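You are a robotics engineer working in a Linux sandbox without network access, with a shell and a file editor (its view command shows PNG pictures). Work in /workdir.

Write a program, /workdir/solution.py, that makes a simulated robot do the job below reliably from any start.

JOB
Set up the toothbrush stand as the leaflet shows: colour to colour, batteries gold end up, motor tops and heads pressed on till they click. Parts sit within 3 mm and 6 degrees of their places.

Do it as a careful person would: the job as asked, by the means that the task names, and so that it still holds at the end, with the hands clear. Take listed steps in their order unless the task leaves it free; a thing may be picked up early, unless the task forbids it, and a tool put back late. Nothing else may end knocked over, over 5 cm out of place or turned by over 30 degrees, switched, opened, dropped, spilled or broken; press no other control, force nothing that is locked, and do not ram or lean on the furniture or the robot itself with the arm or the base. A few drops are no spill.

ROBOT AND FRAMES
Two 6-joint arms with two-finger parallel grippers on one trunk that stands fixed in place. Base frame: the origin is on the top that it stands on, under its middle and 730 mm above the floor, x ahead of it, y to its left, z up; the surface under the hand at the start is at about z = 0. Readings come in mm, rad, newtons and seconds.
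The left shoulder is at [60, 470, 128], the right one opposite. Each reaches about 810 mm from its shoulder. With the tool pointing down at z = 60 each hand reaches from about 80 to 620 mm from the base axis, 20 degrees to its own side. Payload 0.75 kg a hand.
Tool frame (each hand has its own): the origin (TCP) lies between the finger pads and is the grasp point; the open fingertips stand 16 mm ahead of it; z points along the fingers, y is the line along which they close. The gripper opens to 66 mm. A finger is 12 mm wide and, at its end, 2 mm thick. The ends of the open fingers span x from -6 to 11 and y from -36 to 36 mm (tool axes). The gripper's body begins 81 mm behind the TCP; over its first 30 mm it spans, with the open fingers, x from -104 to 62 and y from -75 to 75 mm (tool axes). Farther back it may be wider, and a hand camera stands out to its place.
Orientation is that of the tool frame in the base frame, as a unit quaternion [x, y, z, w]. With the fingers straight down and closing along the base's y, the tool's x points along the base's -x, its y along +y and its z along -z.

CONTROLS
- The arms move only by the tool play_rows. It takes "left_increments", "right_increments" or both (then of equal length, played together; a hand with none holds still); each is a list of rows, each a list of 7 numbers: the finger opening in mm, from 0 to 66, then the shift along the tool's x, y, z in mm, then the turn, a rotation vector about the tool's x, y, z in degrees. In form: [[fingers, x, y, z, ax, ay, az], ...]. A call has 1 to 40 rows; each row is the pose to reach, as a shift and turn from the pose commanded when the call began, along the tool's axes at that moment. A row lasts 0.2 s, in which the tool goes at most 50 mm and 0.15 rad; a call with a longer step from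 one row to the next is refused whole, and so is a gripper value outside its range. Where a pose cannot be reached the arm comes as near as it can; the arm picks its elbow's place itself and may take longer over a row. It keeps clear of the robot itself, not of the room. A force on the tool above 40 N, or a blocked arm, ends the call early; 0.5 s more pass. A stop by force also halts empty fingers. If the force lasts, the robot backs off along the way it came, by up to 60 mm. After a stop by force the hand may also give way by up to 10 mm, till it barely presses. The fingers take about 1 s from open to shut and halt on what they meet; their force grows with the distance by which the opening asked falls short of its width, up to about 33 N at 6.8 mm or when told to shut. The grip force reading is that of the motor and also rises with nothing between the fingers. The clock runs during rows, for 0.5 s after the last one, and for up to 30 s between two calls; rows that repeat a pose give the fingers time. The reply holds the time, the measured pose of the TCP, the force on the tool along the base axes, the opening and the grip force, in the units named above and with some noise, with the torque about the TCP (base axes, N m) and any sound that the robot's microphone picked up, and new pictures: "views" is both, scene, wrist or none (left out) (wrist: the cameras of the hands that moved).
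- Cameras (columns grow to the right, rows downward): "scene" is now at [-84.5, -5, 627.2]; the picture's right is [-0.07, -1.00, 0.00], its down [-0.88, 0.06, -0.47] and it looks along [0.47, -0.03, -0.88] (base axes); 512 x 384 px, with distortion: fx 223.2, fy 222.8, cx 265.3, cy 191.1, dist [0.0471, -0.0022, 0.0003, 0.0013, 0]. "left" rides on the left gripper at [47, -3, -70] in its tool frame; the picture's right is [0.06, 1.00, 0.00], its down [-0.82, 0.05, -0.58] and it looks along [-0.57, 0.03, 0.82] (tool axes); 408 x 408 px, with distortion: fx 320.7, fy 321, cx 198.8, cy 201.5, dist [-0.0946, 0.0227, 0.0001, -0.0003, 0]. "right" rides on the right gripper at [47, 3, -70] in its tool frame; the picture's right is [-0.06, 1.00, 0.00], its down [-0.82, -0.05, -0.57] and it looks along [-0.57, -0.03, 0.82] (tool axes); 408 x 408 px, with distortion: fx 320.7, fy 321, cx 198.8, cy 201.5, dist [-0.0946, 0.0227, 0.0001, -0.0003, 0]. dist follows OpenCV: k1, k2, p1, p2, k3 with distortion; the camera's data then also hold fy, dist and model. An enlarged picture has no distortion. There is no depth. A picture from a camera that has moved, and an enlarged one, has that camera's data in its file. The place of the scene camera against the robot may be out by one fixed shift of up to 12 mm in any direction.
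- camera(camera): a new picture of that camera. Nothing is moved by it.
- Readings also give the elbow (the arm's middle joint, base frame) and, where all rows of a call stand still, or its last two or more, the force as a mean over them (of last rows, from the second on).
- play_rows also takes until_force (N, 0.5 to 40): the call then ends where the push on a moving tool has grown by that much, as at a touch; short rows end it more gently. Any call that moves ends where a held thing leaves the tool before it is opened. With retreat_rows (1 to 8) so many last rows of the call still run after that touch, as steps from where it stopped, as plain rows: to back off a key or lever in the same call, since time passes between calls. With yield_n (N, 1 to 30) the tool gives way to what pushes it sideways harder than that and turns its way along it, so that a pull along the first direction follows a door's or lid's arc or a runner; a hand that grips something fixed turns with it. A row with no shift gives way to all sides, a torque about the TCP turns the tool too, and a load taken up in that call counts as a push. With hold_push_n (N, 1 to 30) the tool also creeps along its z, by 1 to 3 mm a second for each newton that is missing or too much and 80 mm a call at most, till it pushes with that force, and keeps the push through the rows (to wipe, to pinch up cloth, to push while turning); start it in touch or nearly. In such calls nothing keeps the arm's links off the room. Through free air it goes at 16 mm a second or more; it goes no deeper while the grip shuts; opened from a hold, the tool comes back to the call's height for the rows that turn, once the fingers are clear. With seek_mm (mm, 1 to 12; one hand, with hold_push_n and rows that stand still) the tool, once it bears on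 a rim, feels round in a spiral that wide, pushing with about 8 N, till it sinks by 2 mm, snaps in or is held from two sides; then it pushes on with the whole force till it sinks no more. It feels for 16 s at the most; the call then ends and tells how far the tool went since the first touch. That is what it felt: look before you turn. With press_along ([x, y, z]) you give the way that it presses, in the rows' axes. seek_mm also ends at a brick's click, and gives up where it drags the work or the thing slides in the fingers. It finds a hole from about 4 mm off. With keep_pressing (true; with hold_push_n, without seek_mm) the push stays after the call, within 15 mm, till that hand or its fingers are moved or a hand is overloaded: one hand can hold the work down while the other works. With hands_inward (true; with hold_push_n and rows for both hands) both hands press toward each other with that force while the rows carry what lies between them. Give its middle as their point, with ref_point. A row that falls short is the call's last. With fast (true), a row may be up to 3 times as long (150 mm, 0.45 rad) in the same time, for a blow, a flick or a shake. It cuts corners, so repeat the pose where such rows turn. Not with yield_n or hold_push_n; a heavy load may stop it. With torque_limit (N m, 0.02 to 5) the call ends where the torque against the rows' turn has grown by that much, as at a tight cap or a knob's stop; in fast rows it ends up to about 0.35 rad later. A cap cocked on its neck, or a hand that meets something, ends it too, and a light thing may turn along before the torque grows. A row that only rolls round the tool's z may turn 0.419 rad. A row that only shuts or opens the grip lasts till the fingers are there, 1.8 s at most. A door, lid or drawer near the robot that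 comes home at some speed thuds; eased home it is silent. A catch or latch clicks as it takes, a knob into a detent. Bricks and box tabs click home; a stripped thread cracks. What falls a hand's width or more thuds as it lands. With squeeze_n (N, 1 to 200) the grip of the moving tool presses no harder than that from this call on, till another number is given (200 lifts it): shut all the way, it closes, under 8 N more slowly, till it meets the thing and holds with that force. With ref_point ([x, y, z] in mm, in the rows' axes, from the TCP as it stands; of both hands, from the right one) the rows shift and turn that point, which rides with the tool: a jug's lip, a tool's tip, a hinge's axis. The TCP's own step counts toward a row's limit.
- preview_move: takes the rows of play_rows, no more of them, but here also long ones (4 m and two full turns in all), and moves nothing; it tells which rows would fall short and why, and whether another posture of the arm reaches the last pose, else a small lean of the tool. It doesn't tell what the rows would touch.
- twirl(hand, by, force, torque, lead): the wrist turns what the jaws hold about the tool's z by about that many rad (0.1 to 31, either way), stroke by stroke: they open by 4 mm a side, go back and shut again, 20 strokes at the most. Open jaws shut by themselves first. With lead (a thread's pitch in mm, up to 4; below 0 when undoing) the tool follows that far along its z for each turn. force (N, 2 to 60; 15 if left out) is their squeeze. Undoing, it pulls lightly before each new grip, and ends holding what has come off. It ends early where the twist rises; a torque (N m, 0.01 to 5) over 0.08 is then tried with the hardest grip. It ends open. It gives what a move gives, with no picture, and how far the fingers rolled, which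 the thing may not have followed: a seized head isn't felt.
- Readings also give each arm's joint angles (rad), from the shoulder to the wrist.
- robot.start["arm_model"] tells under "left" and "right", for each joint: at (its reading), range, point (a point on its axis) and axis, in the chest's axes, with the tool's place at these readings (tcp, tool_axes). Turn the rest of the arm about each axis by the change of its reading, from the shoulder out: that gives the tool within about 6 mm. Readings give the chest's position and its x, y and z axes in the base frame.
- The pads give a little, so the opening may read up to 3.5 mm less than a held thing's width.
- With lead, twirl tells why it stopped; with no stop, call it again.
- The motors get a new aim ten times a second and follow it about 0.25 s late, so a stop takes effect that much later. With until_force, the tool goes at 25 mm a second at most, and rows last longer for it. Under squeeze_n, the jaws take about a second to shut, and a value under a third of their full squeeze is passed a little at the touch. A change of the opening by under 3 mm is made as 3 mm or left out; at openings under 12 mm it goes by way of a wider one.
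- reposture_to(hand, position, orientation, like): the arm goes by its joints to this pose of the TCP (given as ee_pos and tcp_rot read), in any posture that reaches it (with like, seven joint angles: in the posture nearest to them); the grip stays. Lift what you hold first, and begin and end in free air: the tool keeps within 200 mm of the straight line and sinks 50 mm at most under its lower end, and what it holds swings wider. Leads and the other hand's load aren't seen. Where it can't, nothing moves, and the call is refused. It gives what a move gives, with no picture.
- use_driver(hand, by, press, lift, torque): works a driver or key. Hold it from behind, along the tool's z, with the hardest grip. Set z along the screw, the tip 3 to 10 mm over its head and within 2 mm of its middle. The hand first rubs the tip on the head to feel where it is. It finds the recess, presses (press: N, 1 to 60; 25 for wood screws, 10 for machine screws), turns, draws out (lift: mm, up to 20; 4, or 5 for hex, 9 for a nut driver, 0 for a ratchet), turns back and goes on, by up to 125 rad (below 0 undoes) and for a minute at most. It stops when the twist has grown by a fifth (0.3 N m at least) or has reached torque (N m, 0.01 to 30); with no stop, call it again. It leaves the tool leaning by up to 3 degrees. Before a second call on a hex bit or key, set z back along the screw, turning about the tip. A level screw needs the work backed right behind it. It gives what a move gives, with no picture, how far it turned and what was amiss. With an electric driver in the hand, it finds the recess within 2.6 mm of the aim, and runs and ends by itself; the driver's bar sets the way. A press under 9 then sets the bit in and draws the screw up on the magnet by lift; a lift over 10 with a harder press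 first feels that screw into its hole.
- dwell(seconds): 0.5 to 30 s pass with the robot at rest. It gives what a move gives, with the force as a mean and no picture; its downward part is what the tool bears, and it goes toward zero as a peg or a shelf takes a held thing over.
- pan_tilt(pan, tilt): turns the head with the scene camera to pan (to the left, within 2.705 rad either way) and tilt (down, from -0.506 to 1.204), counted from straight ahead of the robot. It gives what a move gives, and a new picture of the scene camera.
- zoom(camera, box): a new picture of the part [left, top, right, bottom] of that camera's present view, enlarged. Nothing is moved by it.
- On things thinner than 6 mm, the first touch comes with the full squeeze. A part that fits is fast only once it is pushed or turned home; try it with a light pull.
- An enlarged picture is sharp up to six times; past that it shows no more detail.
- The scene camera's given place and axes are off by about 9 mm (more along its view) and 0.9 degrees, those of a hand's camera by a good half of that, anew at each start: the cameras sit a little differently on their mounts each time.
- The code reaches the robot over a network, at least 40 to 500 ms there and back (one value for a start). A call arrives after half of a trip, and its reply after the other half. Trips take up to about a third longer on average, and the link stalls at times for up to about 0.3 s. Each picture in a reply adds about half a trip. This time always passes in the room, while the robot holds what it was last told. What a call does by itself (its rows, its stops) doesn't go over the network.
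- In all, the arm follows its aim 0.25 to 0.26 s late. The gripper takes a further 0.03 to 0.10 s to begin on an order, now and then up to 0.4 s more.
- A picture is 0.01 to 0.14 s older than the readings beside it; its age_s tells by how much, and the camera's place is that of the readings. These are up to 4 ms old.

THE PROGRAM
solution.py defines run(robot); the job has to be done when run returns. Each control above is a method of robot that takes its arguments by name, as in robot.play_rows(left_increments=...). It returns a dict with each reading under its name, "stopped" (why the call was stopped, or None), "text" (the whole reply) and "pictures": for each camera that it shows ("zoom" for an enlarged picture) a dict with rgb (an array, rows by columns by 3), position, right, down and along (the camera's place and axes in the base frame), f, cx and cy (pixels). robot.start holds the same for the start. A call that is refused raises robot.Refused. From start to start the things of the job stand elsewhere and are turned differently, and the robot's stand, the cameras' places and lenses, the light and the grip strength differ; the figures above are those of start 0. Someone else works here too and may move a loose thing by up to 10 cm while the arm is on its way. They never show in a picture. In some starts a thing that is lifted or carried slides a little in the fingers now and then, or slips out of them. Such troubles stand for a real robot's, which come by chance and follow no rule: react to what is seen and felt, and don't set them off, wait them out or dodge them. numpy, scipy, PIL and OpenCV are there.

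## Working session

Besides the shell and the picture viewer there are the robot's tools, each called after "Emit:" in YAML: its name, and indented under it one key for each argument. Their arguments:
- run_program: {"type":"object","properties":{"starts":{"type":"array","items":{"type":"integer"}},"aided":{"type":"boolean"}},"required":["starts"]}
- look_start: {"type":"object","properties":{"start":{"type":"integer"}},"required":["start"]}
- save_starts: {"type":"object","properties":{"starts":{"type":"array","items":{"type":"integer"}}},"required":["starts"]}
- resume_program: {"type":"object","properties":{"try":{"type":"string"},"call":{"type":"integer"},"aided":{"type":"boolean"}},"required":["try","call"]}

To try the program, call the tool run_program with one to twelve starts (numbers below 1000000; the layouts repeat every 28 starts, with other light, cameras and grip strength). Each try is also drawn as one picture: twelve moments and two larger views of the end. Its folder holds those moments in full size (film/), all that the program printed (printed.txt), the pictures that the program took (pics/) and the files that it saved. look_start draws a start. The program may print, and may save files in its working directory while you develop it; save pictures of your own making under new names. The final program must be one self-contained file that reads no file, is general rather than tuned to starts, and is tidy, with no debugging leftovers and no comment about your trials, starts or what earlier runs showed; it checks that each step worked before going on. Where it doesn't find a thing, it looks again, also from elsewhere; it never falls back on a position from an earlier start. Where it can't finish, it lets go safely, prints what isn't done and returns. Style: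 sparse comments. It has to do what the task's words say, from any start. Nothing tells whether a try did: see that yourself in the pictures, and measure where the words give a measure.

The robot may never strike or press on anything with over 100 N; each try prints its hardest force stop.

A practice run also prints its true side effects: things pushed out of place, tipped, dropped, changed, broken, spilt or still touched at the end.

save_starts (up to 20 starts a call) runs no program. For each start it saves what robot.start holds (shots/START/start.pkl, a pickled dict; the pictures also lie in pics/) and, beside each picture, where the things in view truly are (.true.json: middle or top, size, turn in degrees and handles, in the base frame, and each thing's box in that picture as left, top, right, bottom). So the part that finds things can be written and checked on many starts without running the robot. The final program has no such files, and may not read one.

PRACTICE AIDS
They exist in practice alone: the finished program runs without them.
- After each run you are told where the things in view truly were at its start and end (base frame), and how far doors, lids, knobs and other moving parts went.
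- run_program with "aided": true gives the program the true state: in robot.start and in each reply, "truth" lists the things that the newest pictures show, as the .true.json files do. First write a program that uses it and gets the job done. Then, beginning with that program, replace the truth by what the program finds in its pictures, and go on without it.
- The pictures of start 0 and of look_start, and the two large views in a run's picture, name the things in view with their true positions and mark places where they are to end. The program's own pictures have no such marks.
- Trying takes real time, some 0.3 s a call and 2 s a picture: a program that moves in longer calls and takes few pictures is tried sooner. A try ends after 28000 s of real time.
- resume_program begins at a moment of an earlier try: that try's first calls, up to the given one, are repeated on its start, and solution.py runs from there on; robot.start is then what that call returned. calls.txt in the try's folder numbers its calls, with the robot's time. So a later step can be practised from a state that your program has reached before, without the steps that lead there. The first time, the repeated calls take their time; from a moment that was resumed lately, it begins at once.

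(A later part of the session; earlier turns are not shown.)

```bash
cd /workdir && wc -l src/*.py && ls exp runs | head -100
```

```text
    96 src/01_base.py
   221 src/02_shapes.py
   321 src/03_vision.py
    78 src/04_belief.py
   128 src/05_arm.py
   543 src/06_scene.py
   215 src/07_hand.py
   361 src/08_plan.py
   659 src/09_job.py
  2622 total
exp:
ba1.py
base.py
debug.py
draw.py
e1.py
e2.py
e3.py
e4.py
e5.py
e6.py
e7.py
e8.py
e9.py
kin.py
lib.py
ortho.py
plot.py
replay.py
reviews.pkl
state.py
sub.py
t_find.py
t_finger.py
t_head.py
t_held.py
t_kp.py
t_plan.py
t_roll.py
t_route.py
t_scan.py
t_shape.py
vis0.py

runs:
002_start1
003_start0
005_start0
006_start0
007_start0
008_start0
009_start0
009_start1
009_start2
009_start3
009_start4
009_start5
009_start6
009_start7
009_start8
009_start9
010_start0
011_start0
012_start0
013_start0
014_start0
015_start0
016_start0
017_start0
018_start0
019_start1
019_start2
019_start3
019_start4
020_start10
020_start11
020_start12
020_start5
020_start6
020_start7
020_start8
020_start9
021_start13
021_start14
021_start15
021_start16
021_start17
021_start18
021_start19
021_start7
022_start10
022_start11
022_start14
022_start16
022_start19
022_start5
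022_start6
022_start8
```

```bash
cd /workdir && cat src/09_job.py
```

```text
# The job.

STEPS = (("beaker", "tube"), ("handle",), ("battery",), ("top",), ("head",))
SEAT_Z = {"battery": 42.0, "top": 77.5, "head": 45.0}
ENTRY = {"beaker": 8.0, "tube": 16.0, "handle": 28.0, "battery": 36.0, "top": 14.5, "head": 14.0}
SYMMETRY = {"handle": 2 * np.pi, "head": 2 * np.pi, "tube": np.pi}
SNAPPING = ("top", "head")
TABLE = np.array([[120, -480, 0], [120, 620, 0], [580, -480, 60], [580, 640, 60]])
MAX_TURNS = 12
SURE_TURN = {"handle": 1.7 * DEG, "tube": 1.0 * DEG, "head": 0.8 * DEG}


class Job:
    def __init__(self, robot):
        self.belief = Belief()
        self.hands = [Hand(self.belief, robot, side) for side in ("left", "right")]
        for hand in self.hands:
            hand.pair = self.hands
        self.head = Head(self.belief, robot)
        self.scene = Scene(self.belief, self.head, self.hands)
        self.planner = Planner(self.scene)
        self.busy, self.reviewed, self.trying = None, None, None

    def part(self, kind, colour):
        return next((p for p in self.scene.parts if (p.kind, p.colour) == (kind, colour)), None)

    def seat(self, part):
        """The thing that takes the part, and the pose that the part is to have."""
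        stand = self.scene.stand
        if part.kind in SEAT_Z:
            base = self.part("top" if part.kind == "head" else "handle", part.colour or "red")
            at = EZ * SEAT_Z[part.kind]
            T = base.pose() if base.state == "set" else self.seat(base)[1]
        else:
            base, T, spots = stand, stand.pose(), {"beaker": BEAKER_AT, "tube": TUBE_AT}
            at = (*(spots.get(part.kind) or (SOCKET_X, ROW[part.colour])), FLOOR_Z)
        return base, pose(frame(T[:3, 2], stand.pose()[:3, 0]), point(T, at))

    def offset(self, part):
        """How far the part is from its seat: sideways, upward, in tilt and in turn."""
        T = inverse(self.seat(part)[1]) @ part.pose()
        turned = wrap(yaw_of(T), SYMMETRY[part.kind]) if part.kind in SYMMETRY else 0.0
        return np.hypot(*point(T, EZ * ENTRY[part.kind])[:2]), T[2, 3], tilt_of(T), turned

    def is_home(self, part):
        aside, up, tilt, _ = self.offset(part)
        return aside < 5 and up < 3.5 and tilt < 6 * DEG and (part.clicked or part.kind not in SNAPPING)

    def is_perched(self, part):
        """Whether the part is a head that sits on its shaft and waits to be pressed on."""
        if part.kind != "head" or part.state != "loose" or not part.parent:
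            return False
        aside, up, tilt, _ = self.offset(part)
        return aside < 4 and up < 11 and tilt < 8 * DEG

    def knows_turn(self, part, within=None):
        if part.kind not in SYMMETRY:
            return True
        doubt = np.sqrt(self.belief.doubt(self.scene.stand, part)[5, 5])
        return part.faced and doubt < (within or SURE_TURN[part.kind])

    def riders(self, part):
        """The parts that sit in or on the part."""
        near = [p for p in self.scene.parts if p.parent is part]
        return near + [rider for p in near for rider in self.riders(p)]

    # Looking

    def survey(self):
        """Checks with the scene camera that all is still in place, and seeks what is not."""
        scene, view = self.scene, self.head.view(TABLE)
        if scene.top is None:
            scene.find_table(view)
        seen = scene.observe(view)
        if scene.stand.state != "lost" and not seen[scene.stand] and scene.search_again(view, scene.stand):
            seen = scene.observe(view)
        for part in scene.parts:
            in_stand = part.parent is scene.stand and not self.riders(part)
            if seen.get(part) is False and (part.state == "loose" or in_stand and seen[scene.stand]):
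                self.lose(part)
                note('LOST', part.name)  #D
        for thing in scene.fixtures + scene.parts:
            if thing.state == "lost":
                self.find(view, thing)
        note('survey', snap(scene, view, '', seen), 'missing', [t.name for t in scene.fixtures + scene.parts if t.state == 'lost'])  #D

    def find(self, view, thing):
        """Looks for a lost thing on the table; one that has been in a hand, also in its seat."""
        last = thing.pose()
        if self.scene.search(view, thing):
            return True
        if thing.turns and self.is_due(thing):
            seat = self.seat(thing)[1]
            mouth = seat @ pose(p=EZ * (ENTRY[thing.kind] - 5))
            if self.scene.try_at(view, thing, seat) or self.scene.try_at(view, thing, mouth, True):
                if self.is_home(thing):
                    self.settle_in(thing)
                return True
        thing.put(None, last)
        return False

    def glance(self):
        """A quick check that no loose part has left its place."""
        loose = [part for part in self.scene.parts if part.state == "loose"]
        view = self.head.view(np.array([point(part.pose(), part.spot) for part in loose]), 600)
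        for part in loose:
            if self.scene.has_gone(view, part):
                note('GLANCE', part.name, snap(self.scene, view, 'glance'))  #D
                raise Trouble("the " + part.name + " has been moved")

    def look(self, hand, thing, zoom=1.0, at=None):
        """Takes a picture with the hand's camera. Returns whether the thing is where it should be."""
        view = hand.view(point(thing.pose(), thing.shape.middle if at is None else at), zoom)
        before = dump_look(self.scene, view, hand, thing)  #D
        if not hand.held and zoom == 1:
            self.scene.see_fingers(view, hand)
        if hand.held:
            hand.held.loosen(spread(0.2, [0.4, 0.4, 0.4 * (not hand.held.shape.is_round)]),
                             pose(p=inverse(hand.held.local)[:3, 3]))
        seen = self.scene.observe(view, thing)
        if seen.get(thing) is None and thing.state in ("loose", "set"):
            seen[thing] = self.scene.track(view.in_shade(), thing)
        report_look(self.scene, view, hand, thing, seen, before)  #D
        if thing.kind == "tube" and not thing.faced and self.scene.search_again(view, thing, self.seat(thing)[1]):
            note('  searched seat', np.divide(self.offset(thing), [1, 1, DEG, DEG]))  #D
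            thing.faced = True
            if self.is_home(thing):
                self.settle_in(thing)
            return True
        astray = seen.get(thing) is False or seen.get(thing) is None and zoom == 1
        if astray and thing in self.scene.parts and not thing.parent and self.scene.search_again(view, thing):
            note('  searched', True, snap(self.scene, view, 'again'))  #D
            return True
        return seen.get(thing)

    def confirm(self, hand, part, zoom=1.0, at=None):
        seen = self.look(hand, part, zoom, at)
        if seen is False:
            self.lose(part)
            raise Trouble("the " + part.name + " has gone")
        return seen

    def lose(self, part):
        for thing in self.riders(part)[::-1] + [part]:
            thing.hang_on(None)
            thing.state = "lost"
        for hand in self.hands:
            hand.held = None if hand.held is part else hand.held

    def calibrate(self, hand):
        """Shows the stand to the hand's camera in several postures, to learn the arm's errors."""
        stand = self.scene.stand
        middle = point(stand.pose(), (-10, 0, 20))
        heading = np.arctan2(*(middle - hand.mount[:3, 3])[1::-1])
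        for roll, lean, far in ((0, 0, 310), (70, 15, 270), (-70, 15, 270), (0, -15, 290)):
            R = turn(EZ * heading) @ turn(EY * -lean * DEG) @ turn(EZ * roll * DEG) @ DOWN
            T = pose(R, middle - R @ (EYE + far * SIGHT))
            if np.isfinite(self.planner.posture_cost(hand, T, 0)) \
                    and self.planner.hand_room(T, FULL_OPENING) > 18:
                self.travel(hand, T, FULL_OPENING)
                self.look(hand, stand)
        note('calibrated', hand.errors[:6] / DEG, hand.camera.local[:3, 3] - hand.eye[:3, 3])  #D

    def inspect(self, part):
        """Looks at a part from close by, and from more sides until its front is known."""
        tried = []
        for _ in range(4):
            side = None
            if not part.faced and not part.unseen.all():
                side = unit(part.pose()[:3, :3] @ CIRCLE[part.unseen].sum(0))
            elif part.parent and part.kind in ("handle", "head"):
                side = -part.pose()[:3, 0]
            hand, T = self.planner.viewpoint(point(part.pose(), part.spot), side, self.busy, tried)
            if hand is None or side is not None and side[2] < -0.5:
                break
            self.travel(hand, T, FULL_OPENING)
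            tried.append(T)
            if self.confirm(hand, part) and (self.knows_turn(part) if part.parent else part.faced):
                break
        part.faced |= part.kind != "handle"

    @staticmethod
    def doubt_turn(part, degrees):
        """The part may have turned; a tube or a head, by any angle."""
        part.loosen(spread(0, [0, 0, degrees]))
        if part.kind != "handle":
            part.forget_front()

    def review(self):
        """Measures anew how the parts on the stand are turned."""
        parts = [p for p in self.scene.parts if p.state == "set" and p.kind in SYMMETRY]
        for part in parts:
            self.doubt_turn(part, 2 if part.kind == "head" else 4)
        for part in parts:
            if not self.knows_turn(part):
                self.inspect(part)
        note('REVIEW', [(p.name, '%.1f' % (self.offset(p)[3] / DEG), '%.1f' % (self.belief.doubt(self.scene.stand, p)[5, 5] ** .5 / DEG)) for p in parts])  #D

    def seek(self, thing):
        """Looks for a lost thing with the hands' cameras: where it was last, then all round."""
        scene, last = self.scene, thing.pose()[:3, 3] * [1, 1, 0]
        grid = np.array([(x, y, 0) for y in range(-390, 480, 145) for x in (240, 390)], float)
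        places = [last] * 2 * int(last.any()) + list(grid[scene.on_table(grid)])
        tried = []
        for place in places:
            hand, T = self.planner.viewpoint(place, None, self.busy, tried[-1:], (230, 290))
            if hand:
                self.travel(hand, T, FULL_OPENING)
                tried.append(T)
                view = hand.view()
                scene.observe(view)
                found = self.find(view, thing)
                note('  seek', thing.name, found, snap(scene, view, 'seek'))  #D
                if found:
                    return True
        return False

    # Moving

    def park(self):
        if self.busy:
            self.travel(self.busy, self.busy.park, FULL_OPENING)
        self.busy = None

    def travel(self, hand, T, opening):
        if self.busy is not hand:
            self.park()
        self.busy = hand
        if hand.held:
            hand.drive(self.planner.route(hand, T, hand.opening), 0.8)
            return
        before, start = hand.opening, hand.pose()
        out = self.planner.clearing(hand, start, before, opening)
        if out is not start:
            hand.drive(hand.line(out), 0.5)
        over = self.planner.clearing(hand, T, opening, before)
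        hand.drive(self.planner.route(hand, over, opening), 1, opening)
        if over is not T:
            hand.drive(hand.line(T), 0.5)

    def grasp(self, part, plan):
        """Shuts a hand on the part as plan() advises. Returns the hand and the rest of the plan."""
        seen = False
        for attempt in range(3):
            cost, hand, grasp, onward = plan()
            if np.isinf(cost):
                raise Trouble("no grasp for the " + part.name)
            width = grasp_width(part, grasp)
            opening = opening_for(part, grasp)
            way = self.planner.way_out(part.pose() @ grasp, opening)
            hover = self.planner.hover(hand, part.pose() @ grasp, way, opening)
            note('plan %s cost %.1f %s tilt %d at %.0f' % (part.name, cost, hand.side, np.arctan2(grasp[2, 0], -grasp[2, 2]) / DEG, point(grasp, PAD)[2]), 'room %.1f' % self.planner.hand_room(part.pose() @ grasp, opening, [part]))  #D
            self.trying = part, hover
            note('   hover at %.0f' % np.linalg.norm(difference(hover, part.pose() @ grasp)[:3]))  #D
            far, turned = hand.error(hover)
            if far < 10 and turned < 0.1 and abs(hand.grip - opening) < 3:
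                break
            self.travel(hand, hover, opening)
            if part.state == "loose" and not attempt:
                self.glance()
            seen = self.confirm(hand, part)
        for far, within in ((18, 2.5), (0, 1.5)):
            hand.settle(moved(part.pose() @ grasp, way * far), within, speed=0.3)
            seen = self.confirm(hand, part, 1.4) or seen
            if not seen and len(part.shunned) < 2:
                raise Trouble("the " + part.name + " cannot be made out")
            if hand.error(moved(part.pose() @ grasp, way * far))[0] > 8:
                raise Trouble("the " + part.name + " has moved")
        hand.settle(part.pose() @ grasp, 1.5, speed=0.3)
        note('at grasp', difference(part.pose() @ grasp, hand.pose()) / spread(1, 1))  #D
        reply = hand.set_grip(0, squeeze_n=GRASPS[part.kind][2])
        note('closed %.1f want %.1f' % (hand.opening, width), reply[hand.side + '_grasp_force'])  #D
        if not max(width - 5, 1) < hand.opening < width + 2.5:
            hand.set_grip(opening)
            raise Trouble("missed the " + part.name)
        self.hold(hand, part)
        return hand, onward

    @staticmethod
    def hold(hand, part):
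        """The fingers have shut on the part, which centres it between them."""
        T = inverse(hand.pose()) @ part.pose()
        height = point(inverse(T), PAD)[2]
        R = frame(T[:3, 2] * [1, 0, 1], T[:3, 0])
        part.put(hand, pose(R, point(T, EZ * height) * [1, 0, 1] - R[:, 2] * height))
        part.loosen(spread([1.5, 0.4, 1.5], [1, 3, 0 if part.shape.is_round else 3]), part.pinch())
        part.state, part.clicked = "held", False
        hand.held, hand.width = part, hand.opening

    def choose(self, hand, poses, left):
        """Which of the poses suits the part as it now sits in the hand."""
        part = hand.held
        tools = poses @ inverse(part.local)
        opening = opening_for(part, inverse(part.local))
        costs = self.planner.tool_costs(tools, opening, [part], left, 3)[self.hands.index(hand)] + left
        costs += 0.05 * np.linalg.norm(tools[:, :3, :3] - hand.pose()[:3, :3], axis=(1, 2))
        if np.isinf(costs.min()):
            raise Trouble("nowhere to put the " + part.name)
        return costs.argmin()

    def lower(self, hand, place, entry):
        """Lowers the held part to the pose that place() gives, which it enters by `entry`."""
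        part, aside = hand.held, np.zeros(3)
        within, zoom = (1.0, 1.0) if entry and part.kind == "head" else (1.8, 1.3)

        def tool(height):
            return moved(place(), aside) @ pose(p=EZ * height) @ inverse(part.local)
< truncated lines 308-335 >
...      if off()[2] > entry - 4 and part.kind not in SNAPPING:
                wiggle = moved(tool(entry - 7), np.vstack([CIRCLE[::30] * 4, -EZ]))
                hand.drive(hand.solve(wiggle), 0.1, free=False)
                note(' wiggled', off() / spread(1, 1), hand.force)  #D
            if off()[2] < entry - 2 and np.hypot(*off()[:2]) < 4.5:
                hand.drive(hand.line(tool(1 if part.kind == "battery" else -2)), 0.2, free=False)
                note(' down', off() / spread(1, 1), hand.force)  #D
                deep = entry - 4 if part.kind in SNAPPING else min(entry - 4, 5 + 2 * attempt)
                if part.clicked or off()[2] < deep:
                    return
            hand.drive(hand.line(moved(hand.pose(), EZ * (entry + 6 - off()[2]))), 0.3)
            self.seat(part)[0].loosen(spread([0.3, 0.3, 0], [0.3, 0.3, 0.3]))
        raise Trouble("the " + part.name + " does not go in")

    def press(self, hand):
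        """Pushes the held part straight down, harder and harder, until it clicks."""
        start, part = hand.pose(), hand.held
        for force in (6, 10, 14, 18, 23, 28):
            if not part.clicked:
                sunk = max(start[2, 3] - hand.pose()[2, 3], 0)
                hand.push(hand.solve(moved(start, -EZ * sunk)), part.pose()[:3, 3], force)
                note(' press', force, difference(self.seat(part)[1], part.pose()) / spread(1, 1), hand.force)  #D

    def release(self, hand, base):
        part = hand.held
        opening = max(opening_for(part, inverse(part.local)), min(hand.opening + 9, FULL_OPENING))
        hand.set_grip(opening)
        part.hang_on(base)
        part.loosen(spread(0.7, [1.5, 1.5, 0 if part.shape.is_round else 1.5]))
        part.state, hand.held = "loose", None
        way = self.planner.way_out(hand.pose(), opening)
        hand.drive(hand.line(moved(hand.pose(), way * 45)), 0.4)

    def bring(self, part, aside=False):
        """Moves the part one stage on: to its seat, or to where it can be gripped anew."""
        if not part.faced or tilt_of(part.pose()) > 0.1 or self.is_perched(part) and not self.knows_turn(part):
            self.inspect(part)
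        if self.is_due(part) and self.is_home(part):
            self.settle_in(part)
            return
        if self.is_perched(part):
            self.fasten(part)
            return
        hand, (poses, left) = self.grasp(
            part, lambda: self.planner.plan(part, self.seat(part)[1], aside or not part.faced))
        hand.drive(hand.line(moved(hand.pose(), EZ * 40)), 0.4)
        self.confirm(hand, part, 1.3)
        left[:len(TURNS)] += insertion_cost(part, inverse(part.local))
        k = self.choose(hand, poses, left)
        note('goes to', k // 24, poses[k][:3, 3], 'left %.1f' % left[k])  #D
        if k < len(TURNS):
            self.insert(hand, TURNS[k])
        else:
            self.set_down(hand, poses[k])

    def set_down(self, hand, place):
        """Lets the held part go at a free place, which is shunned from then on if that fails."""
        part = hand.held
        self.planner.shunned.append(place[:3, 3])
        self.lower(hand, lambda: place, 0)
        self.planner.shunned.pop()
        self.release(hand, None)
        self.confirm(hand, part)

    def insert(self, hand, turned):
        """Puts the held part in its seat. A head is only perched there, to be checked first."""
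        part = hand.held
        self.lower(hand, lambda: self.seat(part)[1] @ turned, ENTRY[part.kind])
        if part.kind == "top":
            self.press(hand)
        if part.kind in ("tube", "handle"):
            self.reviewed = None
        self.leave(hand, part.kind == "head")

    def fasten(self, head):
        """Turns a perched head to the front and, unless that was a wide turn, presses it on."""
        error = self.offset(head)[3]
        hand = self.twist(head, error)
        wide = abs(error) > 12 * DEG
        if not wide:
            self.press(hand)
        self.leave(hand, wide)

    def leave(self, hand, perched=False):
        """Lets the held part go in its seat, and sees whether it is there."""
        part = hand.held
        self.scene.stand.loosen(spread([0.4, 0.4, 0], [0, 0, 0.2]))
        if part.kind in SEAT_Z:
            self.part("handle", part.colour).loosen(spread(0, [0, 0, 6]))
        self.release(hand, self.seat(part)[0])
        if part.clicked:
            self.settle_in(part)
        seen = self.look(hand, part)
        note('SET', part.name, np.divide(self.offset(part), [1, 1, DEG, DEG]), part.clicked)  #D
        if part.clicked:
            return
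        if not seen or not (self.is_home(part) or self.is_perched(part)):
            part.loosen(*part.slip())
            self.inspect(part)
            note('SET again', part.name, np.divide(self.offset(part), [1, 1, DEG, DEG]))  #D
        if perched and self.is_perched(part):
            self.doubt_turn(part, 6)
            self.inspect(part)
            note('PERCHED', part.name, np.divide(self.offset(part), [1, 1, DEG, DEG]))  #D
        elif self.is_home(part):
            self.settle_in(part)
        else:
            part.hang_on(None)
            raise Trouble("the " + part.name + " is not home")

    def settle_in(self, part):
        """Takes in that the part is in its seat, which leaves it little play."""
        base, seat = self.seat(part)
        part.hang_on(base)
        T = inverse(base.pose()) @ seat @ flat(0, 0, yaw_of(inverse(seat) @ part.pose()))
        play = {"beaker": 1.0, "tube": 1.5, "handle": 0.8, "battery": 0.6}.get(part.kind, 0.3)
        H = np.eye(6)[:5] / spread([play / 2, play / 2, 0.3], play)[:5, None]
        self.belief.fuse(base, part, T, H, np.zeros(5), np.eye(5))
        part.state = "set"

    def turns_of(self, part):
        """How a part and the head that is fixed on it are turned from the front."""
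        heads = [p for p in self.riders(part) if p.kind == "head" and p.state == "set"
                 and self.belief.doubt(part, p)[5, 5] < (2.5 * DEG) ** 2]
        return [self.offset(p)[3] for p in [part] + heads]

    def twist(self, part, error):
        """Grips a part in its seat and turns it back by the error, or by as much as one stroke allows."""
        stroke = flat(0, 0, -np.clip(error, -40 * DEG, 40 * DEG))
        hand, _ = self.grasp(part, lambda: self.planner.plan_twist(part, stroke))
        goal = part.pose() @ stroke
        for _ in range(3):
            if abs(difference(goal, part.pose())[5]) > 0.7 * DEG:
                hand.drive(hand.line(goal @ inverse(part.local)), 0.2, free=False)
                note(' twisted', difference(goal, part.pose()) / spread(1, 1))  #D
        return hand

    def straighten(self, part):
        """Turns a part on the stand, with the parts that ride on it, to face the front."""
        turns = self.turns_of(part)
        hand = self.twist(part, (max(turns) + min(turns)) / 2)
        self.release(hand, self.scene.stand)
        self.settle_in(part)
        self.doubt_turn(part, 2)
        self.inspect(part)
        note('TWISTED', part.name, np.array(turns) / DEG, np.array(self.turns_of(part)) / DEG)  #D

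    def put_down(self, hand):
        """Sets the held part down at a free place: upright, lying, or else as it hangs."""
        part = hand.held
        R = part.pose()[:3, :3]
        hanging = pose(R, -EZ * (part.shape.corners @ R[2]).min())
        poses = np.array([(pose(p=spot) @ TURNS, [lying(part, T, spot) for T in TURNS], moved(TURNS @ hanging, spot))
                          for spot in self.planner.spots(part, part.pose())]).reshape(-1, 4, 4)
        left = np.resize(np.repeat([0.0, 4.0, 8.0], len(TURNS)), len(poses))
        self.set_down(hand, poses[self.choose(hand, poses, left)])

    def recover(self):
        """After a trouble: gets the hand empty and free, and takes stock."""
        hand = self.busy
        if hand:
            part = hand.held
            if part and (part.clicked or self.riders(part)):
                self.release(hand, self.seat(part)[0])
                self.settle_in(part)
            hand.drive(hand.line(moved(hand.pose(), EZ * 45)), 0.4)
            if hand.held and hand.opening < min(hand.width / 2, 2):
                self.lose(part)
            elif hand.held:
                self.confirm(hand, part)
                self.put_down(hand)
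        self.park()
        self.survey()

    # Deciding

    def is_due(self, part):
        """Whether all that has to be under the part is in place."""
        below = {"battery": ["handle"], "top": ["handle", "battery"], "head": ["top"]}.get(part.kind, [])
        return all(p and p.state == "set" for p in (self.part(kind, part.colour) for kind in below))

    def due_parts(self):
        """The parts of the first step that is not done and can still be worked at."""
        cells = [p for p in self.scene.parts if p.kind == "battery"]
        filled = [p.colour for p in cells if p.state == "set"]
        empty = [c for c in COLOURS if c not in filled and self.part("handle", c).state == "set"]
        for cell in cells:
            if cell.state != "set":
                cell.colour = empty[0] if empty else None
        for kinds in STEPS:
            parts = [p for p in self.scene.parts if p.kind in kinds and p.state != "set"
                     and p.turns < MAX_TURNS and self.is_due(p)]
            if parts:
                return parts
        return []

    def askew(self):
        """A part on the stand that is known not to face the front."""
        for part in self.scene.parts:
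            if part.kind in ("handle", "tube") and part.state == "set" and part.turns < MAX_TURNS:
                turns = self.turns_of(part)
                if np.abs(turns).max() > 3.8 * DEG and abs(max(turns) + min(turns)) > 3 * DEG \
                        and self.knows_turn(part, 1.7 * DEG):
                    return part
        return None

    def in_the_way(self, part):
        """A loose part that blocks the part's seat, or else one that keeps the hands off it."""
        goal = self.seat(part)[1]
        others = [p for p in self.scene.parts if p is not part and p.state == "loose" and p.turns < MAX_TURNS]
        column = apply(goal, np.vstack([part.shape.skin[0][::3] + EZ * z for z in (0, 30)]))
        for other in others:
            if other.distance(column).min() < 4:
                return other
        return None

    def neighbour_to_move(self, part):
        goal, middle = self.seat(part)[1], point(part.pose(), part.shape.middle)
        others = [p for p in self.scene.parts if p is not part and p.state == "loose" and p.turns < MAX_TURNS]
        gaps = {p: p.distance(np.array([middle, goal[:3, 3]])).min() for p in others}
        near = sorted((p for p in others if gaps[p] < 110), key=gaps.get)
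        for group in [[p] for p in near] + [near] * bool(near):
            if np.isfinite(self.planner.plan(part, goal, ignore=group)[0]):
                for other in group:
                    if np.isfinite(self.planner.plan(other, self.seat(other)[1], True)[0]):
                        return other
        return None

    def step(self):
        """Does the next thing that is to be done. False if there is none."""
        parts = self.due_parts()
        stage = parts[0].kind if parts else "end"
        if stage in ("head", "end") and stage != self.reviewed:
            checkpoint(self, self.scene.stand)  #D
            self.park()
            self.survey()
            self.review()
            self.reviewed = stage
            return True
        part = self.askew() if stage == self.reviewed else None
        if part:
            checkpoint(self, part)  #D
            part.turns += 2
            self.straighten(part)
        elif any(p.state == "loose" for p in parts):
            costs = {p: 0 for p in parts if self.is_perched(p)} \
                or {p: self.planner.plan(p, self.seat(p)[1])[0] for p in parts if p.state == "loose"}
            part = min(costs, key=lambda p: (bool(self.in_the_way(p)), costs[p], p.turns))
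            checkpoint(self, part)  #D
            part.turns += 1
            other = self.in_the_way(part) or np.isinf(costs[part]) and self.neighbour_to_move(part)
            if other:
                note('ASIDE', other.name)  #D
                other.turns += 1
            self.bring(other or part, bool(other))
        elif parts:
            checkpoint(self, parts[0])  #D
            parts[0].turns += 1
            if not self.seek(parts[0]):
                parts[0].turns += MAX_TURNS // 2
        return bool(part or parts)

    def prepare(self):
        for hand in self.hands:
            hand.drive(hand.line(hand.park))
        for _ in range(3):
            self.survey()
            if all(thing.state != "lost" for thing in self.scene.fixtures):
                break
        if self.scene.stand.state == "lost" and not self.seek(self.scene.stand):
            raise Trouble("the stand is not to be found")
        for hand in self.hands:
            self.calibrate(hand)

    def work(self):
        troubles, upset = 0, False
        while troubles < 40:
            try:
                if upset:
                    self.recover()
                upset, self.trying = False, None
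                if not self.step():
                    return
            except (Trouble, ValueError) as trouble:
                if self.trying and not upset:
                    self.trying[0].shunned.append(self.trying[1])
                note('TROUBLE', trouble, *[traceback.format_exc()] * isinstance(trouble, ValueError))  #D
                troubles, upset = troubles + 1, True

    def finish(self):
        """Lets go of what is still held, gets the hands clear and tells what is left undone."""
        for _ in range(3):
            try:
                if self.busy and self.busy.held:
                    self.recover()
                self.park()
                break
            except Trouble:
                self.back_off(self.busy)
        for part in self.scene.parts:
            if part.state != "set":
                print("Not done: the", part.name, "is not in its place.")
            elif abs(self.offset(part)[3]) > 6 * DEG:
                print("Not done: the", part.name, "does not face the front.")

    def back_off(self, hand):
        """Lowers what the hand holds onto whatever is below, lets go of it and rises."""
        with contextlib.suppress(Trouble):
            if hand.held:
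                height = apply(hand.held.pose(), hand.held.shape.corners)[:, 2].min()
                hand.feel_down(height)
        with contextlib.suppress(Trouble):
            if hand.held:
                self.release(hand, None)
            hand.drive(hand.line(moved(hand.pose(), EZ * 60)), 0.4)


def run(robot):
    job = Job(robot)
    try:
        job.prepare()
        job.work()
    except Exception as error:
        print("Giving up:", repr(error))
    job.finish()
```

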